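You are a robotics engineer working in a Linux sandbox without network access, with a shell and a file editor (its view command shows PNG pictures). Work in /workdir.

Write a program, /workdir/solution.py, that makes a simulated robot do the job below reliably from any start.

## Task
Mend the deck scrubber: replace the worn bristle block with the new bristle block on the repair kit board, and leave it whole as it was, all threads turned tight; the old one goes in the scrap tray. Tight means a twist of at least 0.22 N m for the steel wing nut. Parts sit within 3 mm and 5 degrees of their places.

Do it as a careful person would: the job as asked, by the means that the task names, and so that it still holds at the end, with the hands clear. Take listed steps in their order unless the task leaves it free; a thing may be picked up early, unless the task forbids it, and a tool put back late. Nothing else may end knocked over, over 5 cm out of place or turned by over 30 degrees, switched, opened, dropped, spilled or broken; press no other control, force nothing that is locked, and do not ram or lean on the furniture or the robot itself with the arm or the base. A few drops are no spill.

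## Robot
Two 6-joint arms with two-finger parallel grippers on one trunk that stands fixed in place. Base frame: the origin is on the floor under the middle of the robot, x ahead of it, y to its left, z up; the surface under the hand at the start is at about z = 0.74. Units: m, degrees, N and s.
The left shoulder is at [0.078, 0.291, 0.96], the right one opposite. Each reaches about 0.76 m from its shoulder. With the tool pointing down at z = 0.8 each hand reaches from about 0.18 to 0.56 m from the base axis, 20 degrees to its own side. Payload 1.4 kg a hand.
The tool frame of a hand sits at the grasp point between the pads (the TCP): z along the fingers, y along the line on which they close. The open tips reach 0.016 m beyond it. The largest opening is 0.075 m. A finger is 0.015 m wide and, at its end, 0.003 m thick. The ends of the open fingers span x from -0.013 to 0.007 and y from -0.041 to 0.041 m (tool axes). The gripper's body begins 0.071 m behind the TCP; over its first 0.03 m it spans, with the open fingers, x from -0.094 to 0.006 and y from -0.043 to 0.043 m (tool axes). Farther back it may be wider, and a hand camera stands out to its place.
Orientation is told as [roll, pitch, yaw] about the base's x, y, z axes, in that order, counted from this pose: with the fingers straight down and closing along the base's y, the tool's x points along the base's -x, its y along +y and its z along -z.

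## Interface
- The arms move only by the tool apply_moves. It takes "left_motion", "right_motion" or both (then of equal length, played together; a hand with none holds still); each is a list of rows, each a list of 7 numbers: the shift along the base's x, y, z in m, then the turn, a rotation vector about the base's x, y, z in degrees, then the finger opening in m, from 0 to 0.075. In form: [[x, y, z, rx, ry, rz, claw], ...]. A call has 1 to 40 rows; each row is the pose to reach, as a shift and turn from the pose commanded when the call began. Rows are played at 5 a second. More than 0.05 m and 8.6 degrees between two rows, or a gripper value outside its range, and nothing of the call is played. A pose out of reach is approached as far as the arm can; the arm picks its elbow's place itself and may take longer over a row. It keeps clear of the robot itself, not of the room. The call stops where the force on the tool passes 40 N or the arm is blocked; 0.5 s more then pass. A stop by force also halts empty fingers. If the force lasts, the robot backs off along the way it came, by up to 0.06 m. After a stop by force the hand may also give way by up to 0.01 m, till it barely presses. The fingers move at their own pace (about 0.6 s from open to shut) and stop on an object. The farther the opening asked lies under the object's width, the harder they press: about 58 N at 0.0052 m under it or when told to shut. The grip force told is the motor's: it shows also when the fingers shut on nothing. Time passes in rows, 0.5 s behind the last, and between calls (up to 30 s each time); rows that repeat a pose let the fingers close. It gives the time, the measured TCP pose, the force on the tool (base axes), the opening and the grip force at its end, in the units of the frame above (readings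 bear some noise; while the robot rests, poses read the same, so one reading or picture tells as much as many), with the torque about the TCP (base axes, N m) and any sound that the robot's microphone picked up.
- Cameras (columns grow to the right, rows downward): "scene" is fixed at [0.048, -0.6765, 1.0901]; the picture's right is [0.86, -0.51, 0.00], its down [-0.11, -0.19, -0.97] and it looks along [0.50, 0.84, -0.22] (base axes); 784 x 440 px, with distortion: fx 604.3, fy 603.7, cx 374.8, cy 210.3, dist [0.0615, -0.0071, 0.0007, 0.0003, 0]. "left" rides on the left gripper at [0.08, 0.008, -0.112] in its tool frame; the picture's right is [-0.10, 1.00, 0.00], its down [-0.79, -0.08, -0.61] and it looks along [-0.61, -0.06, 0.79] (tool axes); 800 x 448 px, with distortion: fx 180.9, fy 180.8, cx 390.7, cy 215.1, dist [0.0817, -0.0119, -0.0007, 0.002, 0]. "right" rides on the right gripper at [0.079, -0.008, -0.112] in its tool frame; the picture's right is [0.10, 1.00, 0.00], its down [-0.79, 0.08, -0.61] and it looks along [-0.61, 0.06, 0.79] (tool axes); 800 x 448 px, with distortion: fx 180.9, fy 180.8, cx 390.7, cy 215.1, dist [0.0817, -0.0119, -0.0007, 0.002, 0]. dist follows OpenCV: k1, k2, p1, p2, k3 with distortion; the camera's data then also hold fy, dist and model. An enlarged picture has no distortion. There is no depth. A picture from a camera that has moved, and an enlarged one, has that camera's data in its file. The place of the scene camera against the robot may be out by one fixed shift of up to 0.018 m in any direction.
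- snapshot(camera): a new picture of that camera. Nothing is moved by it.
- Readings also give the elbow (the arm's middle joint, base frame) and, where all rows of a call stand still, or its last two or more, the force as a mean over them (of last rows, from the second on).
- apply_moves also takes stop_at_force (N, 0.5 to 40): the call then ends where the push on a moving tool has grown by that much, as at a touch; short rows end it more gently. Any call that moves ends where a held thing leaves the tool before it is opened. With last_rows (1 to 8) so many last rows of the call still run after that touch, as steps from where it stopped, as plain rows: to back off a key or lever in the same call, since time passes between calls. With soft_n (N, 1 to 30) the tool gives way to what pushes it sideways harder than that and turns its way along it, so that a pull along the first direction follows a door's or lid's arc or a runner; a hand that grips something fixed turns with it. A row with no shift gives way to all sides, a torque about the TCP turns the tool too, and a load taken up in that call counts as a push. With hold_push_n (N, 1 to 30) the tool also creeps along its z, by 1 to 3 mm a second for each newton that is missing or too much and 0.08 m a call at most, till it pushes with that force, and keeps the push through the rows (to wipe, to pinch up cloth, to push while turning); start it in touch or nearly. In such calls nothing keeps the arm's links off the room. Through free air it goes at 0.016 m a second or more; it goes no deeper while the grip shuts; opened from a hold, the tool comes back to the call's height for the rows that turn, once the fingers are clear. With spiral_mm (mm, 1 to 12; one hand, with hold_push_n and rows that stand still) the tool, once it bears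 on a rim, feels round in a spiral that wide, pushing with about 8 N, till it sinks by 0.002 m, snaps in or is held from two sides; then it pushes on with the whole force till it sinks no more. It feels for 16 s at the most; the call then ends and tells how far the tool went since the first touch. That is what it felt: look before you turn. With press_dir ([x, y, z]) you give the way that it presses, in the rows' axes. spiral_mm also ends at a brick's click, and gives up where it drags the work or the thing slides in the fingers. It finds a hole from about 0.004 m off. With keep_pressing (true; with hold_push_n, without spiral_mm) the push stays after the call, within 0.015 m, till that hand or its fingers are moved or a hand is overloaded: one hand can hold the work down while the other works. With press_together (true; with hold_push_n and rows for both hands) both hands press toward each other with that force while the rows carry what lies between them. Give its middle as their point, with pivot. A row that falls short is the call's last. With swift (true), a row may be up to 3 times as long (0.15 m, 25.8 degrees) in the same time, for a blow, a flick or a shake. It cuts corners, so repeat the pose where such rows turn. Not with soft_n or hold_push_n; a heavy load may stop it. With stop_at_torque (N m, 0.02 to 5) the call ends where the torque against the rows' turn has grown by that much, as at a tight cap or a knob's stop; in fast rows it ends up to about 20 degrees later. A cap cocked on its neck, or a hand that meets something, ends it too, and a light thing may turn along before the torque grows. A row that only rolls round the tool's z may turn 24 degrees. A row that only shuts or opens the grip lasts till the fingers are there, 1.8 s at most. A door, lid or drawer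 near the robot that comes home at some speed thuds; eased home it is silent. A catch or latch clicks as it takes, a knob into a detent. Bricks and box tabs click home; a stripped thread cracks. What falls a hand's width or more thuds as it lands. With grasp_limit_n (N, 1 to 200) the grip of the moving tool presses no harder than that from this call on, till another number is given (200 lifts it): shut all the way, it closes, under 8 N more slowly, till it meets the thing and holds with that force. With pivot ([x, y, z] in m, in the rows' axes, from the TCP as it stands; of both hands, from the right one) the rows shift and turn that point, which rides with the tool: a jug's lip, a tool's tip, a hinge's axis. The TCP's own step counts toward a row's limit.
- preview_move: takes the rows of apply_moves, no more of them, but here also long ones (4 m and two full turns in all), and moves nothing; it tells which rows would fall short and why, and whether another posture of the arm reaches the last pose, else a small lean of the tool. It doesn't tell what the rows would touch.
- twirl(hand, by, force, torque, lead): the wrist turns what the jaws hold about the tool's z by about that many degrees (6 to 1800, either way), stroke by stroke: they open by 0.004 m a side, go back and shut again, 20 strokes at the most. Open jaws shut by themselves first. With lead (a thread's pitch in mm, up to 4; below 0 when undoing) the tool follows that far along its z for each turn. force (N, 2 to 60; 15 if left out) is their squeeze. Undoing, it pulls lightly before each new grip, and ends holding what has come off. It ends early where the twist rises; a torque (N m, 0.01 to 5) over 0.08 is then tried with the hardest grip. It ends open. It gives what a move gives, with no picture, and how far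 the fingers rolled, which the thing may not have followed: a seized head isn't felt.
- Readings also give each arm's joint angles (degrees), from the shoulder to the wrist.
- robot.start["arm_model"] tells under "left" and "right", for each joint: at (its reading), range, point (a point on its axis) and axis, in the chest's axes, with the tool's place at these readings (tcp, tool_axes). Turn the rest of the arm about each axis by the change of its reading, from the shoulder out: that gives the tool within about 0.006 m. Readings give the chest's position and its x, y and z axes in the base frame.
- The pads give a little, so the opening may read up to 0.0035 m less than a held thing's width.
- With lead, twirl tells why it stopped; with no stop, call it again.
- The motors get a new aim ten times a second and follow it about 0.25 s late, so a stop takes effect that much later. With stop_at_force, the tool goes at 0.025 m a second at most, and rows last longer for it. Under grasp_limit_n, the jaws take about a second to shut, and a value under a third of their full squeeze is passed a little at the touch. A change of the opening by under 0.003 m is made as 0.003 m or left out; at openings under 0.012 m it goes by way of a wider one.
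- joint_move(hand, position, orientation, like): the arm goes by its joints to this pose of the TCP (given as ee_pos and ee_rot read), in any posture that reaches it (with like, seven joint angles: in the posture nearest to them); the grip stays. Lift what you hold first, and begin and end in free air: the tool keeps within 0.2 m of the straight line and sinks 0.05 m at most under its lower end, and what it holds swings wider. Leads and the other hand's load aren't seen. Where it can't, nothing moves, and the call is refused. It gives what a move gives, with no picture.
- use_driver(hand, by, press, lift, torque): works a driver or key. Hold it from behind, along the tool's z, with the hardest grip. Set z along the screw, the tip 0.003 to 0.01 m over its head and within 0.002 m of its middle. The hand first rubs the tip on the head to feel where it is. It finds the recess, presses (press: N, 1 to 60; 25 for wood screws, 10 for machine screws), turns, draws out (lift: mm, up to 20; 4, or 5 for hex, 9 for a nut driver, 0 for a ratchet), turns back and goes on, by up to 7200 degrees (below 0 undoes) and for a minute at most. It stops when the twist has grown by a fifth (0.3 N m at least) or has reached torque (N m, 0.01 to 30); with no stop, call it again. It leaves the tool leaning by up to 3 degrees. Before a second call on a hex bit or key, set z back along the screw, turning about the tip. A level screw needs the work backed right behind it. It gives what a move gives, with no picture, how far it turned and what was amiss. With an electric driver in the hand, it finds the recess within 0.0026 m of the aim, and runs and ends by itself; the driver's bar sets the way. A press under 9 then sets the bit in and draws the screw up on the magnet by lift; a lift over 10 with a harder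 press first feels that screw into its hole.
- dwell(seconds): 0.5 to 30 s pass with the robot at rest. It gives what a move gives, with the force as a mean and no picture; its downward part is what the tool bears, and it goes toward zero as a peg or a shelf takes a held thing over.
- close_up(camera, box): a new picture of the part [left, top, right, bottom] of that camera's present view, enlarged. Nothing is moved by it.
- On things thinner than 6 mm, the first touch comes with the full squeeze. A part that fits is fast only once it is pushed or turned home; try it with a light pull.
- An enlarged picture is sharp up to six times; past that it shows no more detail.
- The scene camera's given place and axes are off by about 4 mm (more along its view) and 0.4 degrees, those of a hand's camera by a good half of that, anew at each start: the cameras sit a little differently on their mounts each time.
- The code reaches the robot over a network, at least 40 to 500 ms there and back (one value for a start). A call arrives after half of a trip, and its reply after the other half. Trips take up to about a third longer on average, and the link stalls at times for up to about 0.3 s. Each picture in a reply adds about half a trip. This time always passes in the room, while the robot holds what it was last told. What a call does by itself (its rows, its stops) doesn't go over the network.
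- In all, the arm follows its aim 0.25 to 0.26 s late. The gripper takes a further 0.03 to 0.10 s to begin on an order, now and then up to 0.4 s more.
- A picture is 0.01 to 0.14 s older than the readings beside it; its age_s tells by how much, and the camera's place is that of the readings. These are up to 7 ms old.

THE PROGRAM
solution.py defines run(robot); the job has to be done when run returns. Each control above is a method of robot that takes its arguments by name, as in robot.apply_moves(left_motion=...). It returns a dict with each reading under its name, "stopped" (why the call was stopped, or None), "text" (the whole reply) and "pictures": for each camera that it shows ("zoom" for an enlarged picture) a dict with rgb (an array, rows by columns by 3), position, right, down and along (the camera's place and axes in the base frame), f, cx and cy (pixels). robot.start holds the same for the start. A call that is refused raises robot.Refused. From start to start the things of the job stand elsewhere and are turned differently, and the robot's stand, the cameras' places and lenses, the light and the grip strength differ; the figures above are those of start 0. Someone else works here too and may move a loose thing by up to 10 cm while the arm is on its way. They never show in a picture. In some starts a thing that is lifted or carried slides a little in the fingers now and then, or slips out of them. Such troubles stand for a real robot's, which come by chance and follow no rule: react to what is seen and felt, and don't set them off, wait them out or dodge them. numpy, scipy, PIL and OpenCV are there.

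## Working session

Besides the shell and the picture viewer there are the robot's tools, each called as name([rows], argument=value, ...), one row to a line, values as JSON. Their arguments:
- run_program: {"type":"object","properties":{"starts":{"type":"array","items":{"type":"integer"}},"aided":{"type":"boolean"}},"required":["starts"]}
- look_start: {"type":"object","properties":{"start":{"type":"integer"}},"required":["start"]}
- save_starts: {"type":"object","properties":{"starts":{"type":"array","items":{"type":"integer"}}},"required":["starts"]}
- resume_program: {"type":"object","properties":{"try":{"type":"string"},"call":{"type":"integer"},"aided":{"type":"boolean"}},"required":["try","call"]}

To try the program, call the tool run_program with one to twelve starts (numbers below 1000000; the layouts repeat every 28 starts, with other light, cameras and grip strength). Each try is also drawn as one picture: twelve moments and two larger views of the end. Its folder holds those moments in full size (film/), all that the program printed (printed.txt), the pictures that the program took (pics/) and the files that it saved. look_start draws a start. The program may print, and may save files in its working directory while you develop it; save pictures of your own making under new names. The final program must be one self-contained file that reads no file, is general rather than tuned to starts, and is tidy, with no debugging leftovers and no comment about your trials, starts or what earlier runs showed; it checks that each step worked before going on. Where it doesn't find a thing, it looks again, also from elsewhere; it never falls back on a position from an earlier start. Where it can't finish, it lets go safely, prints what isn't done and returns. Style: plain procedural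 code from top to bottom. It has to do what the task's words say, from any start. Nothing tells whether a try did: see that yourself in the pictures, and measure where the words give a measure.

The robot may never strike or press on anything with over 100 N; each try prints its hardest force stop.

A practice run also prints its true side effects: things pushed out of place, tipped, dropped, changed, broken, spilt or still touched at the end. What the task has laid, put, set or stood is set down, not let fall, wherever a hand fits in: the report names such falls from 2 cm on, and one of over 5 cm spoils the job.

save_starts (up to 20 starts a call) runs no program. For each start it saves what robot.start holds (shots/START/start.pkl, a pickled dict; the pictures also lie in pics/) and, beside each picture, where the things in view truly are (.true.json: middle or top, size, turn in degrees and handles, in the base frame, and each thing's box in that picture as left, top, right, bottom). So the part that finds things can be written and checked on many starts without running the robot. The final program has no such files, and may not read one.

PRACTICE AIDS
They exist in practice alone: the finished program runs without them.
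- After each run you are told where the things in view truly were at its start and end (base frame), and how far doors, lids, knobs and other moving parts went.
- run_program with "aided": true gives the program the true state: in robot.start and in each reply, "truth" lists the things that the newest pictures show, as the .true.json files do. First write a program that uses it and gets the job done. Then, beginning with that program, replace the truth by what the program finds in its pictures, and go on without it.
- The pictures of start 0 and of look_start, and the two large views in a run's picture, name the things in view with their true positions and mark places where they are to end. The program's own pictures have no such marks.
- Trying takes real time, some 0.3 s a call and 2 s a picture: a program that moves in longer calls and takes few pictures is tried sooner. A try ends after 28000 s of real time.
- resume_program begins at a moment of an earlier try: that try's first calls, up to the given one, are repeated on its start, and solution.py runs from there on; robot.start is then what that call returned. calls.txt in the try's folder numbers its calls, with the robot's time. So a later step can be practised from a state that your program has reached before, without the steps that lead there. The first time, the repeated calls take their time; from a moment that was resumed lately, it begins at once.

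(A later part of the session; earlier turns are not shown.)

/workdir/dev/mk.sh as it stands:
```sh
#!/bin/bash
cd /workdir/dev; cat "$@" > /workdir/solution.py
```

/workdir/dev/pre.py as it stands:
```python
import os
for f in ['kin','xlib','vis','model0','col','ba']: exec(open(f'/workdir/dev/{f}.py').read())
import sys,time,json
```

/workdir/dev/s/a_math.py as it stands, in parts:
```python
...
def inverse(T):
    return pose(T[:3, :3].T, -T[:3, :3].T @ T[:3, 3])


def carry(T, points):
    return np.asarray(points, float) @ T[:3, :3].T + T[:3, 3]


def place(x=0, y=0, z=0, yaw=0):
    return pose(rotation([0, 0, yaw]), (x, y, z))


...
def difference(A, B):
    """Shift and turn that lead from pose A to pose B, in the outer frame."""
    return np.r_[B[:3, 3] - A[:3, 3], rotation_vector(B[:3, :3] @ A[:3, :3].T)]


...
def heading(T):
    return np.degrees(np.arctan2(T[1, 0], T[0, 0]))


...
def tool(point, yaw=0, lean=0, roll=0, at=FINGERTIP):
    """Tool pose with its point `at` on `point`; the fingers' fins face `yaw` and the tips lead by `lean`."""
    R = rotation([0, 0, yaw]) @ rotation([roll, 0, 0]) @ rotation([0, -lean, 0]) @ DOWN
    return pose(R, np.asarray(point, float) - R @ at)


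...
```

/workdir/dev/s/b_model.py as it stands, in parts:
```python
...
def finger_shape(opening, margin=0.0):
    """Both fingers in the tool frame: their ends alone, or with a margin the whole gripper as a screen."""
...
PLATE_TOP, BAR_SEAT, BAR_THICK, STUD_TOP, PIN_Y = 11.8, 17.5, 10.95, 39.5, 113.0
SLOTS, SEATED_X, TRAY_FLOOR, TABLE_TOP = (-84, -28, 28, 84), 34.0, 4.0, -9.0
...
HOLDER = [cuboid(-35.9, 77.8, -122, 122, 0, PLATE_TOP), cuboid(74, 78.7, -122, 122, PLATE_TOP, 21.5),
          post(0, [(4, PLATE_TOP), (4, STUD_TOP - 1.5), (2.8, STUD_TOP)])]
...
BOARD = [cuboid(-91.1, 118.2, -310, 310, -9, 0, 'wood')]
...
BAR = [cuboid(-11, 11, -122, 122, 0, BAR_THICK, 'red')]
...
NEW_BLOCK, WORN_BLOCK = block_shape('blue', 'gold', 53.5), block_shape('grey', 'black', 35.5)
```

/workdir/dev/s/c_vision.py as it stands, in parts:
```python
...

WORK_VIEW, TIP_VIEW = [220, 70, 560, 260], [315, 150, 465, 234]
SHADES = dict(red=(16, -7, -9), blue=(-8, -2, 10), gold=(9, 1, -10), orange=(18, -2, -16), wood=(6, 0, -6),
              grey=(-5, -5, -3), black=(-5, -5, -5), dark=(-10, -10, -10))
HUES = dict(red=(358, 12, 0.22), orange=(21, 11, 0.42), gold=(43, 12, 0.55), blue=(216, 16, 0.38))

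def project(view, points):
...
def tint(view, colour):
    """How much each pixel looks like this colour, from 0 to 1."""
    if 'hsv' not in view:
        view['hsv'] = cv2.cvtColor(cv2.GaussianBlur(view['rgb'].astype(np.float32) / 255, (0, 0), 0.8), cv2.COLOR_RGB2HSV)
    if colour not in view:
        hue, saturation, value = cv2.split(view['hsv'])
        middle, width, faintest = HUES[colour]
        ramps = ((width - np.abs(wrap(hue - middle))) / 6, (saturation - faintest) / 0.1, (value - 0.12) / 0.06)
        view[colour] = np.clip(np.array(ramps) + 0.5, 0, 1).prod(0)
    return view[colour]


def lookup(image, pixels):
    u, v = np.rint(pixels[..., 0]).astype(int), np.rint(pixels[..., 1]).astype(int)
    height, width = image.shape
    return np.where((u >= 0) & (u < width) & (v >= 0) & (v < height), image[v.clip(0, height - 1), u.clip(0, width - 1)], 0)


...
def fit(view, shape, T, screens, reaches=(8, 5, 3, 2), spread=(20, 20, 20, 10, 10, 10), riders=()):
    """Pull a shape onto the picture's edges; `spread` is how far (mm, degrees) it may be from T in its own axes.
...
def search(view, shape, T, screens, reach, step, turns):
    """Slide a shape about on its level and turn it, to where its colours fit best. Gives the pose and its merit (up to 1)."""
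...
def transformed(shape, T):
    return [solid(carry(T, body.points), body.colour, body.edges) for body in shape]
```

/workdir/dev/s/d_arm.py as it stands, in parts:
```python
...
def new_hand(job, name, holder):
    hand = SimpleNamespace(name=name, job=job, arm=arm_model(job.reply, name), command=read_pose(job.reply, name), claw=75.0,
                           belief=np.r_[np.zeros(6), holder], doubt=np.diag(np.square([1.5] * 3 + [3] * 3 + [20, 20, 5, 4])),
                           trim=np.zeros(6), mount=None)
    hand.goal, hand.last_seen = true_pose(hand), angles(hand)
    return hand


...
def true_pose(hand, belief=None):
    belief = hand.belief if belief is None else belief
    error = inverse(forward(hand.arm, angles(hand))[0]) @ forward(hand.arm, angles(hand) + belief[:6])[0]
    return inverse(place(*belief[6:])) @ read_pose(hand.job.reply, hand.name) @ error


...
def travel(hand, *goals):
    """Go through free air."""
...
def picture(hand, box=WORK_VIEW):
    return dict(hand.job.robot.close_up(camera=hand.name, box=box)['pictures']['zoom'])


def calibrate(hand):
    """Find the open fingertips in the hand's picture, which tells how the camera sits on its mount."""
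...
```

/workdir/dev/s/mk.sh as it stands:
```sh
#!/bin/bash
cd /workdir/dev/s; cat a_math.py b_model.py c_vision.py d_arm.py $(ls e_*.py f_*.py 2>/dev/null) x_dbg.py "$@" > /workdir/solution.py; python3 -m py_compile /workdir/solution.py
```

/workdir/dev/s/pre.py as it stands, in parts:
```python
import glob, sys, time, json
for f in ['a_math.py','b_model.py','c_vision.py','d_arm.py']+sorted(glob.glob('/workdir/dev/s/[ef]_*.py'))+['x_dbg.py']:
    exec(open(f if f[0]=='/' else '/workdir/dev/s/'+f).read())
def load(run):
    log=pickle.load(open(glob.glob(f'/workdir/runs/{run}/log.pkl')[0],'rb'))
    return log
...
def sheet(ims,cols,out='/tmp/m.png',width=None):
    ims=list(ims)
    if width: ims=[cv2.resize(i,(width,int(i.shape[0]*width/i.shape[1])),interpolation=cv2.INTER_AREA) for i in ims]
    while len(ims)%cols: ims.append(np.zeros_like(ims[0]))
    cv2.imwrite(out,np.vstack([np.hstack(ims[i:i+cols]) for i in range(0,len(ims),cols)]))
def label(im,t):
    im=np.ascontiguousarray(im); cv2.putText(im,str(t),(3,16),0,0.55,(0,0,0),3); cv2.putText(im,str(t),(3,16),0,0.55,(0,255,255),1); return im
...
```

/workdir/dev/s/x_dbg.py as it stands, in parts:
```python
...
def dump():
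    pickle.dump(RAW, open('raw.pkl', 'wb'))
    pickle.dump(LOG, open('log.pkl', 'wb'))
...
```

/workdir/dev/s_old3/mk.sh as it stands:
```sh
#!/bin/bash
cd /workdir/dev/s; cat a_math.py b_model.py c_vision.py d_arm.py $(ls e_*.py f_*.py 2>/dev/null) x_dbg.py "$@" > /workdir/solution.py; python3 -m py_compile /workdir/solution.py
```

View /tmp/m.png

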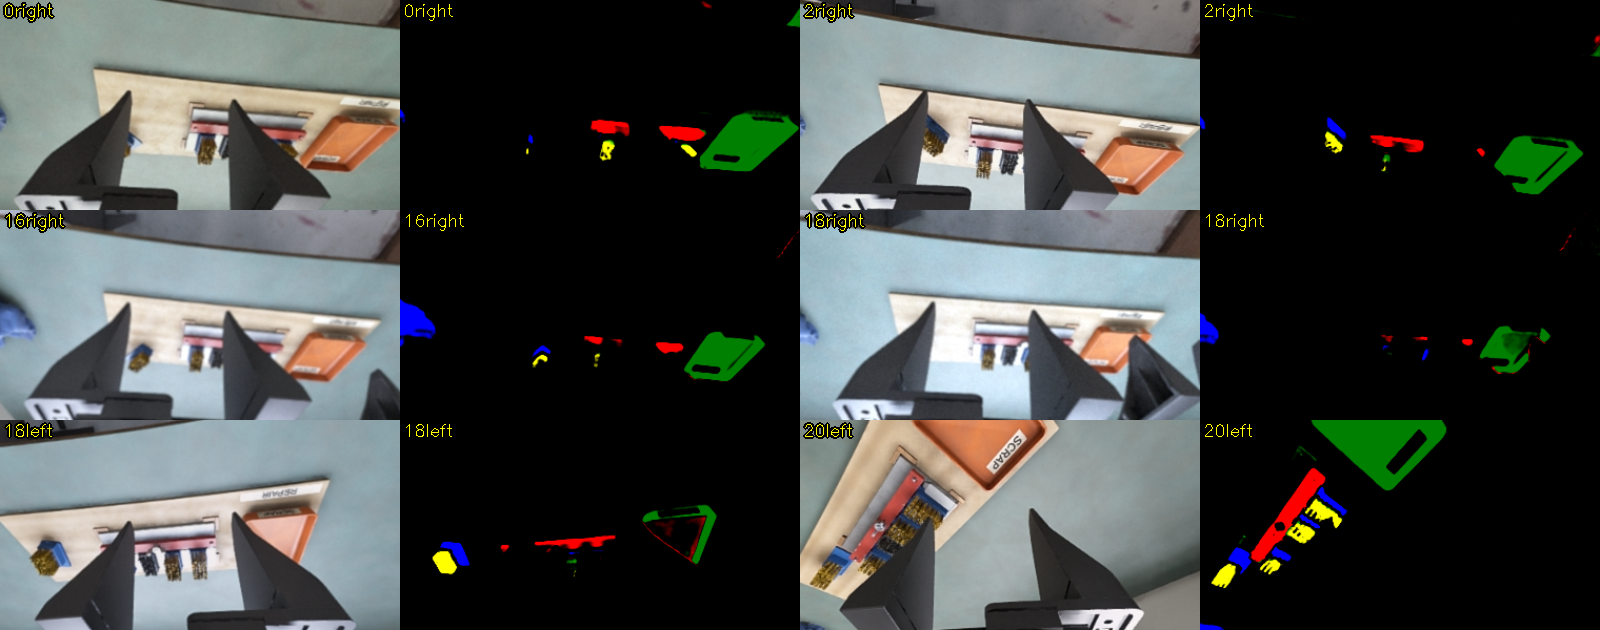

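```bash
cd /workdir/dev/s; cat > e1.py <<'EOF'
def run(robot):
    job = SimpleNamespace(robot=robot, reply=dict(robot.start)); out = []
    tr = robot.snapshot(camera='scene')['truth']
    b = [t for t in tr if t['name'] == 'clamp bar'][0]
    job.TH = place(*np.array(b['centre'][:2]) * 1000, 749, b['yaw'] + 90)
    hands = [new_hand(job, n, (0, 0, 0, 0)) for n in ('right', 'left')]
    for h, sg in zip(hands, (-1, 1)): travel(h, tool((300, 330 * sg, 960), 0, 10))
    for h, sg in zip(hands, (-1, 1)):
        travel(h, tool((420, 100 * sg, 965), 0, 10)); v = picture(h, [190, 10, 590, 234]); p = true_pose(h); vt = picture(h, TIP_VIEW)
        travel(h, tool((410, 190 * sg, 945), 0, 25)); calibrate(h)
        out.append(dict(hand=h.name, view=v, tool=p, mount=h.mount, TH=job.TH, truth=tr, tip=vt))
        if sg < 0:
            travel(h, inverse(place(*h.belief[6:])) @ job.TH @ tool((-10, -200, 170), -heading(job.TH) / 2, 25)); v = picture(h, [190, 10, 590, 234])
            out.append(dict(hand=h.name, view=v, tool=true_pose(h), mount=h.mount, TH=job.TH, truth=tr))
        travel(h, tool((300, 330 * sg, 960), 0, 10))
    pickle.dump(out, open('out.pkl', 'wb'))
EOF
./mk.sh e1.py
```

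```text
(no output)
```

run_program(starts=[2,3,16,18,20,22,9,13], aided=true)

```text
start 2: the program ran to its end; ended at 23 s after 17 calls; force stops 0; side effects: none; picture: runs/030_start2/film.png
truly, at the start (base frame, m): bristle block middle [0.51, 0.134, 0.787], turned -90.0 degrees; bristle block middle [0.51, 0.078, 0.787], turned -90.0 degrees; bristle block middle [0.477, -0.16, 0.775], turned -46.0 degrees; bristle block middle [0.51, -0.034, 0.787], turned -90.0 degrees; clamp bar middle [0.476, 0.05, 0.772], turned -90.0 degrees; steel wing nut middle [0.476, 0.05, 0.788], turned -90.0 degrees; worn bristle block middle [0.51, 0.022, 0.778], turned -90.0 degrees; scrap top [0.505, 0.285, 0.753], turned -90.0 degrees; scrap tray middle [0.505, 0.285, 0.763], turned -90.0 degrees; scrubber holder middle [0.497, 0.05, 0.769], turned -90.0 degrees; repair kit board middle [0.49, 0.05, 0.747], turned -90.0 degrees
truly, at the end (base frame, m): bristle block middle [0.51, 0.134, 0.787], turned -90.0 degrees; bristle block middle [0.51, 0.078, 0.787], turned -90.0 degrees; bristle block middle [0.477, -0.16, 0.775], turned -46.0 degrees; bristle block middle [0.51, -0.034, 0.787], turned -90.0 degrees; clamp bar middle [0.476, 0.05, 0.772], turned -90.0 degrees; steel wing nut middle [0.476, 0.05, 0.788], turned -90.0 degrees; worn bristle block middle [0.51, 0.022, 0.778], turned -90.0 degrees; scrap top [0.505, 0.285, 0.753], turned -90.0 degrees; scrap tray middle [0.505, 0.285, 0.763], turned -90.0 degrees; blue work t-shirt middle [0.457, -0.553, 0.784], its own corners (two of the hem, then the upper outer ends) [[0.466, -0.647, 0.743], [0.439, -0.543, 0.742], [0.586, -0.634, 0.752], [0.398, -0.622, 0.741]], the middle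 of its top edge [0.49, -0.443, 0.745], 12% lying open; scrubber holder middle [0.497, 0.05, 0.769], turned -90.0 degrees; repair kit board middle [0.49, 0.05, 0.747], turned -90.0 degrees

start 3: the program ran to its end; ended at 21 s after 17 calls; force stops 0; side effects: none; picture: runs/030_start3/film.png
truly, at the start (base frame, m): bristle block middle [0.407, 0.102, 0.787], turned -45.0 degrees; bristle block middle [0.447, 0.062, 0.787], turned -45.0 degrees; bristle block middle [0.623, -0.164, 0.775], turned 2.0 degrees; bristle block middle [0.526, -0.017, 0.787], turned -45.0 degrees; clamp bar middle [0.443, 0.018, 0.772], turned -45.0 degrees; steel wing nut middle [0.443, 0.018, 0.788], turned -45.0 degrees; worn bristle block middle [0.486, 0.022, 0.778], turned -45.0 degrees; scrap top [0.297, 0.205, 0.753], turned -45.0 degrees; scrap tray middle [0.297, 0.205, 0.763], turned -45.0 degrees; scrubber holder middle [0.458, 0.034, 0.769], turned -45.0 degrees; repair kit board middle [0.453, 0.028, 0.747], turned -45.0 degrees
truly, at the end (base frame, m): bristle block middle [0.407, 0.102, 0.787], turned -45.0 degrees; bristle block middle [0.447, 0.062, 0.787], turned -45.0 degrees; bristle block middle [0.623, -0.164, 0.775], turned 2.0 degrees; bristle block middle [0.526, -0.017, 0.787], turned -45.0 degrees; clamp bar middle [0.443, 0.018, 0.772], turned -45.0 degrees; steel wing nut middle [0.443, 0.018, 0.788], turned -45.0 degrees; worn bristle block middle [0.486, 0.022, 0.778], turned -45.0 degrees; scrap top [0.297, 0.205, 0.753], turned -45.0 degrees; scrap tray middle [0.297, 0.205, 0.763], turned -45.0 degrees; scrubber holder middle [0.458, 0.034, 0.769], turned -45.0 degrees; repair kit board middle [0.453, 0.028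, 0.747], turned -45.0 degrees

start 16: the program ran to its end; ended at 18 s after 17 calls; force stops 0; side effects: none; picture: runs/030_start16/film.png
truly, at the start (base frame, m): bristle block middle [0.51, 0.134, 0.787], turned -90.0 degrees; bristle block middle [0.51, 0.078, 0.787], turned -90.0 degrees; bristle block middle [0.566, -0.185, 0.775], turned 51.0 degrees; bristle block middle [0.51, -0.034, 0.787], turned -90.0 degrees; clamp bar middle [0.476, 0.05, 0.772], turned -90.0 degrees; steel wing nut middle [0.476, 0.05, 0.788], turned -90.0 degrees; worn bristle block middle [0.51, 0.022, 0.778], turned -90.0 degrees; scrap top [0.505, 0.285, 0.753], turned -90.0 degrees; scrap tray middle [0.505, 0.285, 0.763], turned -90.0 degrees; scrubber holder middle [0.497, 0.05, 0.769], turned -90.0 degrees; repair kit board middle [0.49, 0.05, 0.747], turned -90.0 degrees
truly, at the end (base frame, m): bristle block middle [0.51, 0.134, 0.787], turned -90.0 degrees; bristle block middle [0.51, 0.078, 0.787], turned -90.0 degrees; bristle block middle [0.566, -0.185, 0.775], turned 51.0 degrees; bristle block middle [0.51, -0.034, 0.787], turned -90.0 degrees; clamp bar middle [0.476, 0.05, 0.772], turned -90.0 degrees; steel wing nut middle [0.476, 0.05, 0.788], turned -90.0 degrees; worn bristle block middle [0.51, 0.022, 0.778], turned -90.0 degrees; scrap top [0.505, 0.285, 0.753], turned -90.0 degrees; scrap tray middle [0.505, 0.285, 0.763], turned -90.0 degrees; blue work t-shirt middle [0.457, -0.553, 0.784], its own corners (two of the hem, then the upper outer ends) [[0.466, -0.647, 0.743], [0.439, -0.543, 0.742], [0.586, -0.634, 0.752], [0.398, -0.622, 0.741]], the middle of its top edge [0.49, -0.443, 0.745], 12% lying open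; scrubber holder middle [0.497, 0.05, 0.769], turned -90.0 degrees; repair kit board middle [0.49, 0.05, 0.747], turned -90.0 degrees

start 18: the program ran to its end; ended at 22 s after 17 calls; force stops 0; side effects: none; picture: runs/030_start18/film.png
truly, at the start (base frame, m): bristle block middle [0.51, 0.134, 0.787], turned -90.0 degrees; bristle block middle [0.51, 0.078, 0.787], turned -90.0 degrees; bristle block middle [0.495, -0.198, 0.775], turned 78.0 degrees; bristle block middle [0.51, -0.034, 0.787], turned -90.0 degrees; clamp bar middle [0.476, 0.05, 0.772], turned -90.0 degrees; steel wing nut middle [0.476, 0.05, 0.788], turned -90.0 degrees; worn bristle block middle [0.51, 0.022, 0.778], turned -90.0 degrees; scrap top [0.505, 0.285, 0.753], turned -90.0 degrees; scrubber holder middle [0.497, 0.05, 0.769], turned -90.0 degrees; repair kit board middle [0.49, 0.05, 0.747], turned -90.0 degrees; scrap tray middle [0.505, 0.285, 0.763], turned -90.0 degrees
truly, at the end (base frame, m): bristle block middle [0.51, 0.134, 0.787], turned -90.0 degrees; bristle block middle [0.51, 0.078, 0.787], turned -90.0 degrees; bristle block middle [0.495, -0.198, 0.775], turned 78.0 degrees; bristle block middle [0.51, -0.034, 0.787], turned -90.0 degrees; clamp bar middle [0.476, 0.05, 0.772], turned -90.0 degrees; steel wing nut middle [0.476, 0.05, 0.788], turned -90.0 degrees; worn bristle block middle [0.51, 0.022, 0.778], turned -90.0 degrees; scrap top [0.505, 0.285, 0.753], turned -90.0 degrees; scrap tray middle [0.505, 0.285, 0.763], turned -90.0 degrees; blue work t-shirt middle [0.457, -0.553, 0.784], its own corners (two of the hem, then the upper outer ends) [[0.466, -0.647, 0.743], [0.439, -0.543, 0.742], [0.586, -0.634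, 0.752], [0.398, -0.622, 0.741]], the middle of its top edge [0.49, -0.443, 0.745], 12% lying open; scrubber holder middle [0.497, 0.05, 0.769], turned -90.0 degrees; repair kit board middle [0.49, 0.05, 0.747], turned -90.0 degrees

start 20: the program ran to its end; ended at 27 s after 17 calls; force stops 0; side effects: none; picture: runs/030_start20/film.png
truly, at the start (base frame, m): bristle block middle [0.407, 0.101, 0.787], turned -45.0 degrees; bristle block middle [0.447, 0.062, 0.787], turned -45.0 degrees; bristle block middle [0.551, -0.124, 0.775], turned -136.0 degrees; bristle block middle [0.526, -0.017, 0.787], turned -45.0 degrees; clamp bar middle [0.443, 0.018, 0.772], turned -45.0 degrees; steel wing nut middle [0.443, 0.018, 0.788], turned -45.0 degrees; worn bristle block middle [0.486, 0.022, 0.778], turned -45.0 degrees; scrap top [0.297, 0.205, 0.753], turned -45.0 degrees; scrap tray middle [0.297, 0.205, 0.763], turned -45.0 degrees; scrubber holder middle [0.458, 0.033, 0.769], turned -45.0 degrees; repair kit board middle [0.453, 0.028, 0.747], turned -45.0 degrees
truly, at the end (base frame, m): bristle block middle [0.407, 0.101, 0.787], turned -45.0 degrees; bristle block middle [0.447, 0.062, 0.787], turned -45.0 degrees; bristle block middle [0.551, -0.124, 0.775], turned -136.0 degrees; bristle block middle [0.526, -0.017, 0.787], turned -45.0 degrees; clamp bar middle [0.443, 0.018, 0.772], turned -45.0 degrees; steel wing nut middle [0.443, 0.018, 0.788], turned -45.0 degrees; worn bristle block middle [0.486, 0.022, 0.778], turned -45.0 degrees; scrap top [0.297, 0.205, 0.753], turned -45.0 degrees; scrap tray middle [0.297, 0.205, 0.763], turned -45.0 degrees; scrubber holder middle [0.458, 0.033, 0.769], turned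 -45.0 degrees; repair kit board middle [0.453, 0.028, 0.747], turned -45.0 degrees

start 22: the program ran to its end; ended at 19 s after 17 calls; force stops 0; side effects: none; picture: runs/030_start22/film.png
truly, at the start (base frame, m): bristle block middle [0.51, 0.134, 0.787], turned -90.0 degrees; bristle block middle [0.51, 0.078, 0.787], turned -90.0 degrees; bristle block middle [0.449, -0.2, 0.775], turned 124.0 degrees; bristle block middle [0.51, -0.034, 0.787], turned -90.0 degrees; clamp bar middle [0.476, 0.05, 0.772], turned -90.0 degrees; steel wing nut middle [0.476, 0.05, 0.788], turned -90.0 degrees; worn bristle block middle [0.51, 0.022, 0.778], turned -90.0 degrees; scrap top [0.505, 0.285, 0.753], turned -90.0 degrees; scrubber holder middle [0.497, 0.05, 0.769], turned -90.0 degrees; repair kit board middle [0.49, 0.05, 0.747], turned -90.0 degrees; scrap tray middle [0.505, 0.285, 0.763], turned -90.0 degrees
truly, at the end (base frame, m): bristle block middle [0.51, 0.134, 0.787], turned -90.0 degrees; bristle block middle [0.51, 0.078, 0.787], turned -90.0 degrees; bristle block middle [0.449, -0.2, 0.775], turned 124.0 degrees; bristle block middle [0.51, -0.034, 0.787], turned -90.0 degrees; clamp bar middle [0.476, 0.05, 0.772], turned -90.0 degrees; steel wing nut middle [0.476, 0.05, 0.788], turned -90.0 degrees; worn bristle block middle [0.51, 0.022, 0.778], turned -90.0 degrees; scrap top [0.505, 0.285, 0.753], turned -90.0 degrees; scrap tray middle [0.505, 0.285, 0.763], turned -90.0 degrees; blue work t-shirt middle [0.457, -0.553, 0.784], its own corners (two of the hem, then the upper outer ends) [[0.466, -0.647, 0.743], [0.439, -0.543, 0.742], [0.586, -0.634, 0.752], [0.398, -0.622, 0.741]], the middle of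 its top edge [0.49, -0.443, 0.745], 12% lying open; scrubber holder middle [0.497, 0.05, 0.769], turned -90.0 degrees; repair kit board middle [0.49, 0.05, 0.747], turned -90.0 degrees

start 9: the program ran to its end; ended at 20 s after 17 calls; force stops 0; side effects: none; picture: runs/030_start9/film.png
truly, at the start (base frame, m): bristle block middle [0.407, 0.101, 0.787], turned -45.0 degrees; bristle block middle [0.447, 0.062, 0.787], turned -45.0 degrees; bristle block middle [0.571, -0.132, 0.775], turned -157.0 degrees; bristle block middle [0.526, -0.017, 0.787], turned -45.0 degrees; clamp bar middle [0.443, 0.018, 0.772], turned -45.0 degrees; steel wing nut middle [0.443, 0.018, 0.788], turned -45.0 degrees; worn bristle block middle [0.486, 0.022, 0.778], turned -45.0 degrees; scrap top [0.297, 0.205, 0.753], turned -45.0 degrees; scrap tray middle [0.297, 0.205, 0.763], turned -45.0 degrees; scrubber holder middle [0.458, 0.033, 0.769], turned -45.0 degrees; repair kit board middle [0.453, 0.028, 0.747], turned -45.0 degrees
truly, at the end (base frame, m): bristle block middle [0.407, 0.101, 0.787], turned -45.0 degrees; bristle block middle [0.447, 0.062, 0.787], turned -45.0 degrees; bristle block middle [0.571, -0.132, 0.775], turned -157.0 degrees; bristle block middle [0.526, -0.017, 0.787], turned -45.0 degrees; clamp bar middle [0.443, 0.018, 0.772], turned -45.0 degrees; steel wing nut middle [0.443, 0.018, 0.788], turned -45.0 degrees; worn bristle block middle [0.486, 0.022, 0.778], turned -45.0 degrees; scrap top [0.297, 0.205, 0.753], turned -45.0 degrees; scrap tray middle [0.297, 0.205, 0.763], turned -45.0 degrees; scrubber holder middle [0.458, 0.033, 0.769], turned -45.0 degrees; repair kit board middle [0.453,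 0.028, 0.747], turned -45.0 degrees

start 13: the program ran to its end; ended at 18 s after 17 calls; force stops 0; side effects: none; picture: runs/030_start13/film.png
truly, at the start (base frame, m): bristle block middle [0.51, 0.134, 0.787], turned -90.0 degrees; bristle block middle [0.51, 0.078, 0.787], turned -90.0 degrees; bristle block middle [0.586, -0.182, 0.775], turned 124.0 degrees; bristle block middle [0.51, -0.034, 0.787], turned -90.0 degrees; clamp bar middle [0.476, 0.05, 0.772], turned -90.0 degrees; steel wing nut middle [0.476, 0.05, 0.788], turned -90.0 degrees; worn bristle block middle [0.51, 0.022, 0.778], turned -90.0 degrees; scrap top [0.505, 0.285, 0.753], turned -90.0 degrees; scrubber holder middle [0.497, 0.05, 0.769], turned -90.0 degrees; repair kit board middle [0.49, 0.05, 0.747], turned -90.0 degrees; scrap tray middle [0.505, 0.285, 0.763], turned -90.0 degrees
truly, at the end (base frame, m): bristle block middle [0.51, 0.134, 0.787], turned -90.0 degrees; bristle block middle [0.51, 0.078, 0.787], turned -90.0 degrees; bristle block middle [0.586, -0.182, 0.775], turned 124.0 degrees; bristle block middle [0.51, -0.034, 0.787], turned -90.0 degrees; clamp bar middle [0.476, 0.05, 0.772], turned -90.0 degrees; steel wing nut middle [0.476, 0.05, 0.788], turned -90.0 degrees; worn bristle block middle [0.51, 0.022, 0.778], turned -90.0 degrees; scrap top [0.505, 0.285, 0.753], turned -90.0 degrees; scrap tray middle [0.505, 0.285, 0.763], turned -90.0 degrees; blue work t-shirt middle [0.457, -0.553, 0.784], its own corners (two of the hem, then the upper outer ends) [[0.466, -0.647, 0.743], [0.439, -0.543, 0.742], [0.586, -0.634, 0.752], [0.398, -0.622, 0.741]], the middle of its top edge [0.49, -0.443, 0.745], 12% lying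 open; scrubber holder middle [0.497, 0.05, 0.769], turned -90.0 degrees; repair kit board middle [0.49, 0.05, 0.747], turned -90.0 degrees
```

```bash
cd /workdir/dev/s; cat > t2.py <<'EOF'
exec(open('/workdir/dev/s/pre.py').read())
ims=[]
for f in sorted(glob.glob('/workdir/runs/030_*/out.pkl')):
  for k,e in enumerate(pickle.load(open(f,'rb'))):
    if k==2 and '18' not in f or k==0 and '18' in f: continue
    v=e['view']; m=np.zeros(v['rgb'].shape,np.float32)
    for c,col in (('red',(0,0,255)),('blue',(255,0,0)),('gold',(0,255,255)),('orange',(0,128,0))): m+=tint(v,c)[...,None]*col
    for im in (v['rgb'][...,::-1],m.clip(0,255).astype(np.uint8)): ims.append(label(cv2.resize(im,(400,224),interpolation=cv2.INTER_AREA),f[18:-8]+e['hand']))
sheet(ims,4)
EOF
python3 t2.py; grep -h mount /workdir/runs/030_*/notes.txt
```

```text
mount right [ 1.59 -0.09  0.42  0.01 -0.02 -0.01] 0.31
mount left [-1.3  -1.96  4.42  0.02  0.01 -0.01] 0.32
mount right [-3.12 -0.12  3.84 -0.01  0.01 -0.01] 0.32
mount left [-2.4  -0.28 -1.13  0.04 -0.   -0.04] 0.35
mount right [-1.86  3.7   3.67  0.14  0.   -0.11] 0.31
mount left [ 0.45  0.96 -3.64  0.02 -0.02 -0.01] 0.34
mount right [ 0.26 -1.5   0.64  0.13  0.   -0.12] 0.33
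mount left [-1.31  2.5   2.18 -0.07 -0.01  0.05] 0.32
mount right [-2.86 -0.31  5.05 -0.08  0.    0.06] 0.32
mount left [ 0.68  0.74  1.08  0.04  0.02 -0.04] 0.31
mount right [ 1.14 -0.16  1.46 -0.11  0.    0.09] 0.31
mount left [ 1.98  2.99 -2.85 -0.01  0.01  0.  ] 0.32
mount right [ 4.16 -1.39 -2.09 -0.06  0.01  0.08] 0.37
mount left [ 1.16 -0.32 -3.39 -0.05  0.03  0.04] 0.33
mount right [-2.52  0.4   2.36 -0.03  0.03  0.03] 0.35
mount left [ 0.59  1.17  0.48 -0.11  0.02  0.08] 0.35
```

View /tmp/m.png

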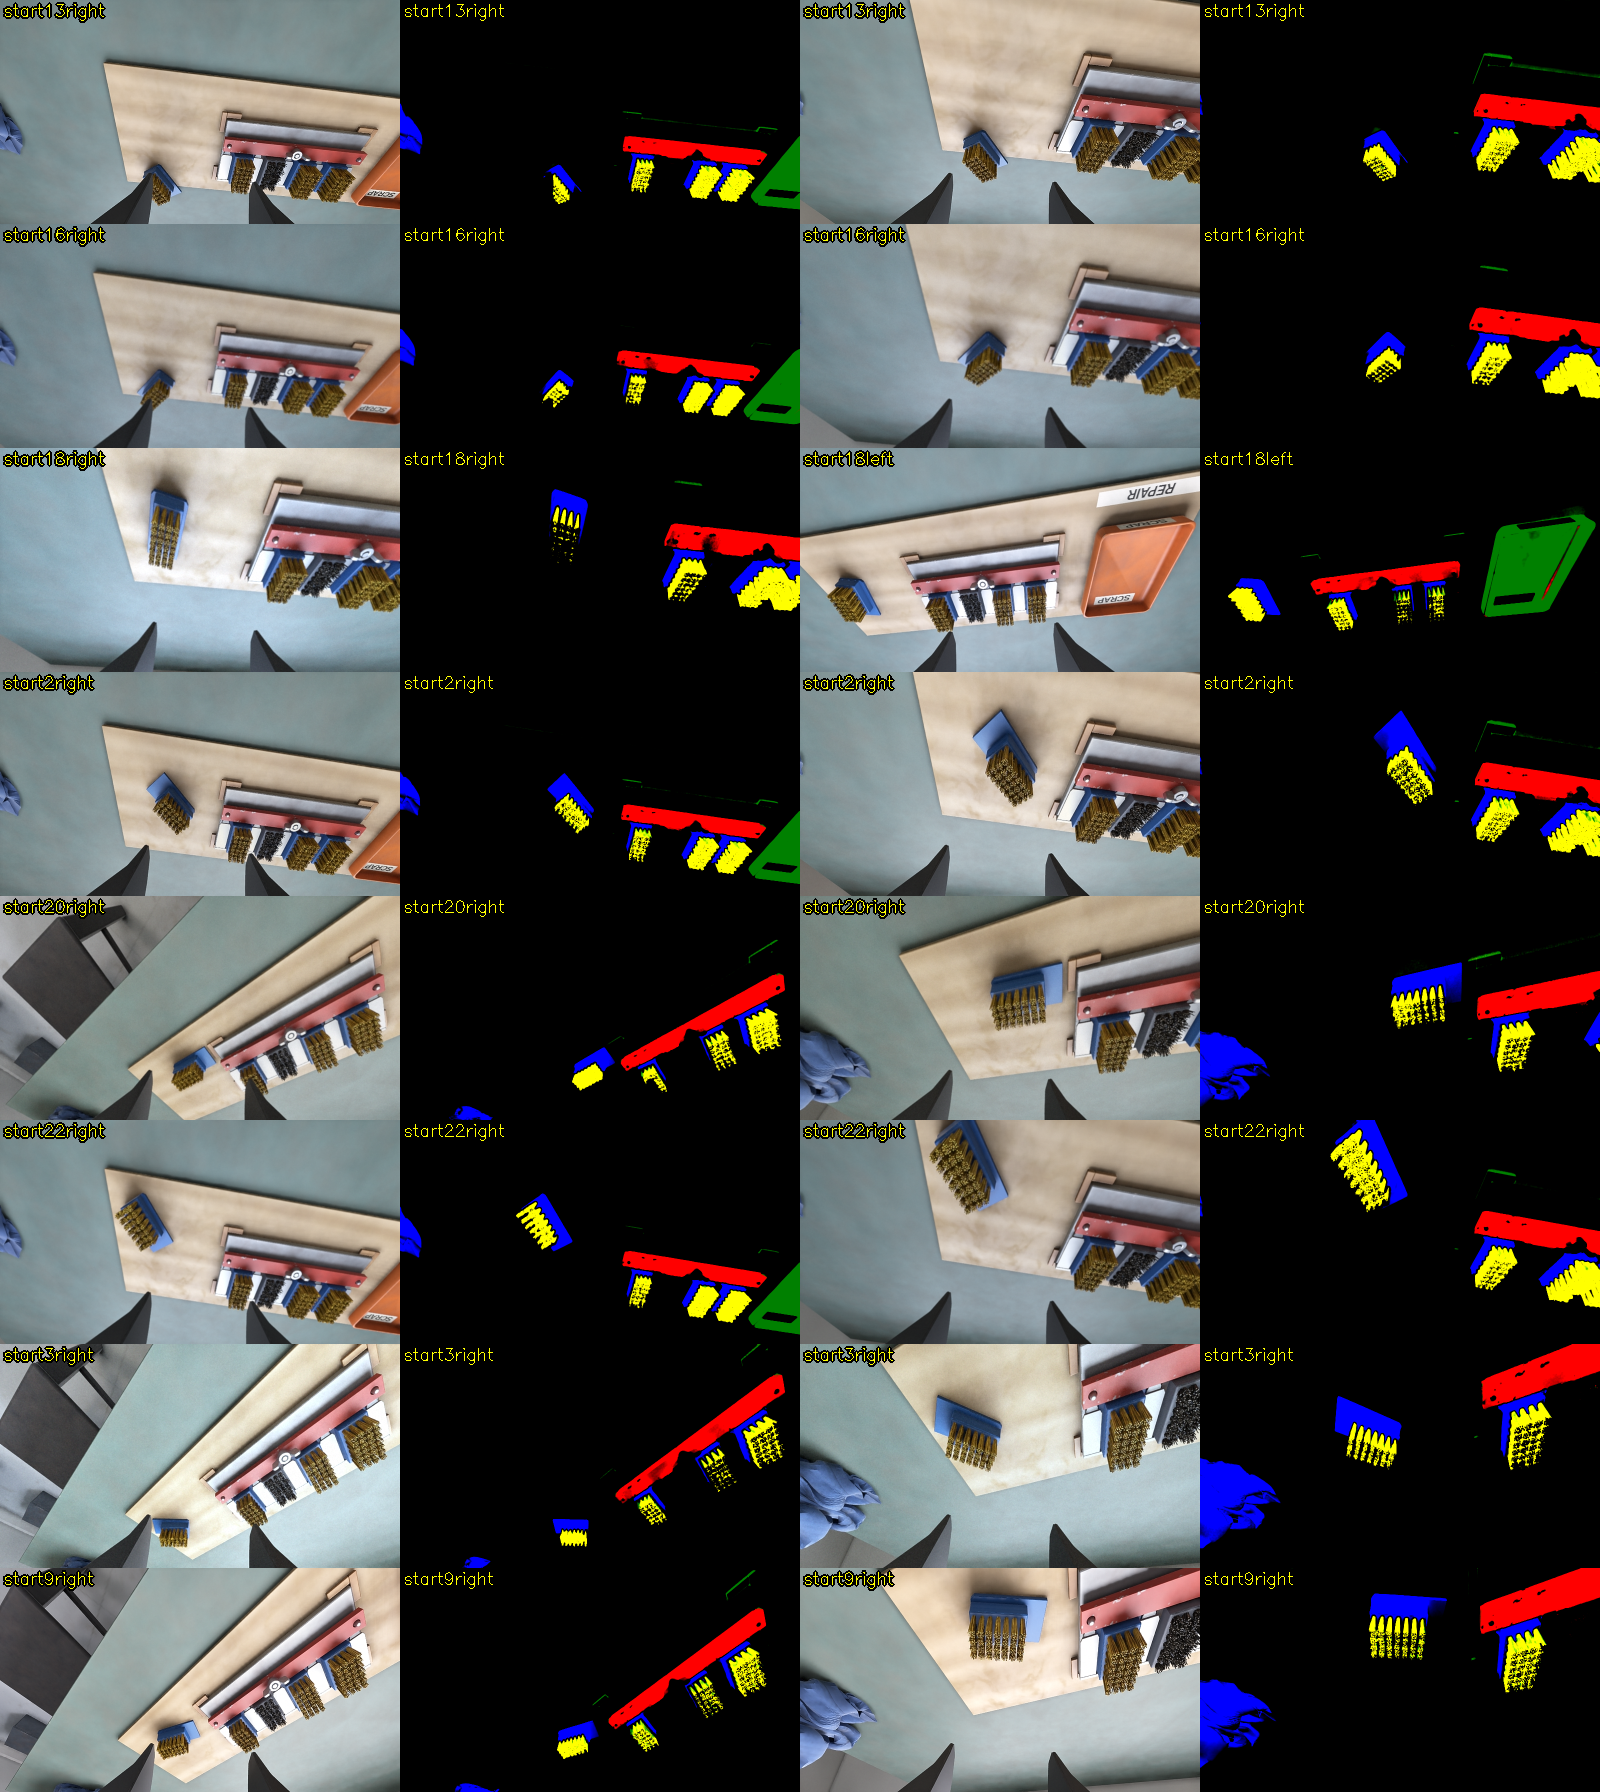

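```bash
cd /workdir/dev/s; python3 - <<'EOF'
c=open('c_vision.py').read()
c=c.replace("gold=(43, 12, 0.55), blue=(216, 16, 0.38)","gold=(42, 13, 0.5), blue=(217, 15, 0.3)")
c=c.replace("view[colour] = np.clip(np.array(ramps) + 0.5, 0, 1).prod(0)","view[colour] = cv2.morphologyEx(np.clip(np.array(ramps) + 0.5, 0, 1).prod(0), cv2.MORPH_CLOSE, np.ones((9, 9)))")
c=c.replace("WORK_VIEW, TIP_VIEW = [220, 70, 560, 260], [315, 150, 465, 234]","WIDE_VIEW, WORK_VIEW, LOW_VIEW, TIP_VIEW = [190, 10, 590, 234], [220, 70, 560, 260], [220, 130, 560, 320], [315, 150, 465, 234]")
open('c_vision.py','w').write(c)
EOF
cat > t1.py <<'EOF'
exec(open('/workdir/dev/s/pre.py').read())
shape=transformed(BAR,place(z=BAR_SEAT))+[b for y in SLOTS for b in transformed(NEW_BLOCK,place(SEATED_X,y,PLATE_TOP))]
for f in sorted(glob.glob('/workdir/runs/030_*/out.pkl')):
  for k,e in enumerate(pickle.load(open(f,'rb'))):
    v=e['view']; TH=e['TH']; v['frame']=e['mount']@inverse(e['tool']); t=time.time(); fing=[(finger_shape(75,1.5),e['mount'])]
    nb=min([t for t in e['truth'] if t['name']=='bristle block'],key=lambda t:t['centre'][2])
    T,m=search(v,shape,place(450,0,749),fing,200,10,range(-90,91,6)); t1=time.time()-t
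    T,m2=search(v,shape,T,fing,15,3,range(-8,9,2))
    F=v['frame']@T; gold=[np.mean(lookup(tint(v,'gold'),project(v,carry(F,[(x,y+dy,55) for x in (25,35,45,55,65) for dy in (-8,0,8)])))) for y in SLOTS]
    F=fit(v,shape+HOLDER+BOARD,F,fing,(20,12,7))[0]; F,s,n=fit(v,shape+HOLDER,F,fing,(5,3,2,2))
    out=f'{f[18:-8]} {e["hand"]} {difference(TH,T)[[0,1,5]]} {m:.2f} {m2:.2f} {t1:.1f}s fit {s:.2f} gold {np.array(gold)}'
    if e['hand']=='right':
        v['frame']=F; scr=[(shape,F)]+fing; tb=inverse(TH)@place(*np.array(nb["centre"][:2])*1000,749,nb["yaw"]+90)
        B,m=search(v,NEW_BLOCK,place(20,-220,0),scr,160,8,range(0,360,20))
        res=[]
        for flip in (0,180):
            C,m2=search(v,NEW_BLOCK,B@place(yaw=flip),scr,22,2,range(-24,25,6))
            C,s,n=fit(v,NEW_BLOCK,F@C,scr,(8,5,3,2),(5,5,6,1,1,8)); C=inverse(F)@C
            out+=f'\n      block {difference(tb,C)[[0,1,2,5]]} {m:.2f} {m2:.2f} fit {s:.2f} {n}'
    print(out)
EOF
python3 t1.py
```

```text
start13 right [24. 20.  0.] 0.41 0.45 0.7s fit 0.71 gold [1. 0. 1. 1.]
      block [ 0.7  -2.2  -0.45  1.03] 0.42 0.42 fit 0.59 66
      block [  -4.6    -5.63   -0.1  -179.1 ] 0.42 0.28 fit 0.44 65
start13 right [24. 26. -2.] 0.33 0.37 0.6s fit 0.65 gold [1.   0.   1.   0.47]
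      block [ 1.66 -2.06  1.22  0.05] 0.55 0.63 fit 0.81 90
      block [ -11.44  -11.14    0.86 -179.9 ] 0.55 0.48 fit 0.48 95
start13 left [ 4. -7. -2.] 0.29 0.35 0.6s fit 0.67 gold [1.   0.   0.95 0.98]
start16 right [ 4. 10. -2.] 0.26 0.32 0.7s fit 0.65 gold [0.8 0.  1.  1. ]
      block [ 0.78 -3.35 -1.8   0.35] 0.36 0.41 fit 0.48 73
      block [  -6.61    1.93   -0.75 -179.27] 0.36 0.30 fit 0.41 77
start16 right [ 1. 10.  2.] 0.26 0.34 0.6s fit 0.62 gold [1.   0.   1.   0.27]
      block [ 2.2  -2.37 -1.68 -0.33] 0.50 0.57 fit 0.45 97
      block [ -9.12   7.45  -2.56 179.73] 0.50 0.41 fit 0.23 99
start16 left [ 21. -14.   6.] 0.29 0.35 0.8s fit 0.72 gold [1. 0. 1. 1.]
start18 right [ -9. -10.  -2.] 0.17 0.20 0.6s fit 0.65 gold [1.   0.   1.   0.99]
      block [-0.7  -2.5  -0.32  0.37] 0.41 0.54 fit 0.58 95
      block [ -15.15    0.28   -1.   -179.51] 0.41 0.40 fit 0.41 99
start18 right [ -5. 105.  -4.] 0.21 0.28 0.6s fit 0.32 gold [1.  0.4 0.  0. ]
      block [45.34 57.77 -0.66 16.29] 0.33 0.38 fit 0.29 110
      block [  27.16   57.17   -0.97 -164.77] 0.33 0.25 fit 0.29 119
start18 left [-9. 16.  0.] 0.23 0.30 0.6s fit 0.68 gold [1.   0.   0.96 0.99]
start2 right [20. 23. -2.] 0.34 0.40 0.6s fit 0.71 gold [1. 0. 1. 1.]
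      block [-0.5  -1.9   0.02  0.32] 0.61 0.60 fit 0.60 98
      block [  13.74   11.82    0.05 -179.8 ] 0.61 0.48 fit 0.43 96
start2 right [24. 30. -4.] 0.29 0.38 0.6s fit 0.75 gold [1.   0.   1.   0.47]
      block [ 0.31 -1.34 -1.26  0.27] 0.63 0.65 fit 0.54 144
      block [  13.58   12.48    0.98 -179.71] 0.63 0.55 fit 0.49 134
start2 left [-13.  13.   0.] 0.20 0.31 0.6s fit 0.67 gold [1. 0. 1. 1.]
start20 right [21. 35. -3.] 0.31 0.36 0.6s fit 0.69 gold [0.51 0.   1.   1.  ]
      block [ 1.66 -3.56 -3.9   0.57] 0.60 0.65 fit 0.50 77
      block [   2.31  -22.82    4.9  -179.91] 0.60 0.54 fit 0.26 76
start20 right [47. 56.  1.] 0.20 0.23 0.5s fit 0.47 gold [1. 0. 0. 0.]
      block [ 6.54 -2.61 -4.73  3.69] 0.44 0.47 fit 0.41 119
      block [   0.67  -22.04    8.24 -178.44] 0.44 0.28 fit 0.23 123
start20 left [  4. -14.  -3.] 0.30 0.38 0.6s fit 0.66 gold [0.9  0.   1.   0.92]
start22 right [17. 26. -4.] 0.32 0.36 0.6s fit 0.67 gold [0.73 0.   1.   1.  ]
      block [ 0.56 -3.61  1.03  4.52] 0.50 0.60 fit 0.31 92
      block [ -13.77  -13.86   -3.1  -179.24] 0.50 0.39 fit 0.42 106
start22 right [24. 32. -4.] 0.27 0.36 0.6s fit 0.40 gold [1.   0.   1.   0.53]
      block [ 4.92 -2.1  -3.04  1.91] 0.38 0.49 fit 0.52 159
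      block [  -8.57  -11.69   -2.44 -178.11] 0.38 0.36 fit 0.47 137
start22 left [-16.  13.  -4.] 0.27 0.35 0.6s fit 0.66 gold [0.89 0.   1.   1.  ]
start3 right [-13.   5.   3.] 0.26 0.33 0.6s fit 0.68 gold [1.   0.   0.86 1.  ]
      block [ 0.46 -1.56  0.72 -2.19] 0.60 0.63 fit 0.34 69
      block [   6.04    3.78   -1.75 -178.65] 0.60 0.48 fit 0.35 70
start3 right [-10. -14.   7.] 0.14 0.19 0.6s fit 0.71 gold [1. 0. 0. 0.]
      block [ 0.44 -1.39 -1.52 -0.13] 0.58 0.71 fit 0.64 111
      block [ 14.27  14.99   0.55 179.97] 0.58 0.51 fit 0.39 110
start3 left [-6. -5. -3.] 0.29 0.37 0.6s fit 0.60 gold [1.   0.   0.93 0.83]
start9 right [-13. -14.   1.] 0.28 0.39 0.6s fit 0.70 gold [0.99 0.   1.   1.  ]
      block [ 1.18 -1.82 -1.92  0.26] 0.61 0.68 fit 0.58 76
      block [  -5.04  -21.02    1.12 -174.43] 0.61 0.62 fit 0.29 73
start9 right [ -9. -17.   3.] 0.14 0.18 0.6s fit 0.76 gold [1. 0. 0. 0.]
      block [-0.15 -0.58  0.73  0.39] 0.55 0.63 fit 0.86 125
      block [  -7.54  -18.28    1.42 -179.82] 0.55 0.47 fit 0.60 124
start9 left [ 20. -18.   7.] 0.30 0.35 0.8s fit 0.68 gold [0.67 0.   1.   0.79]
```

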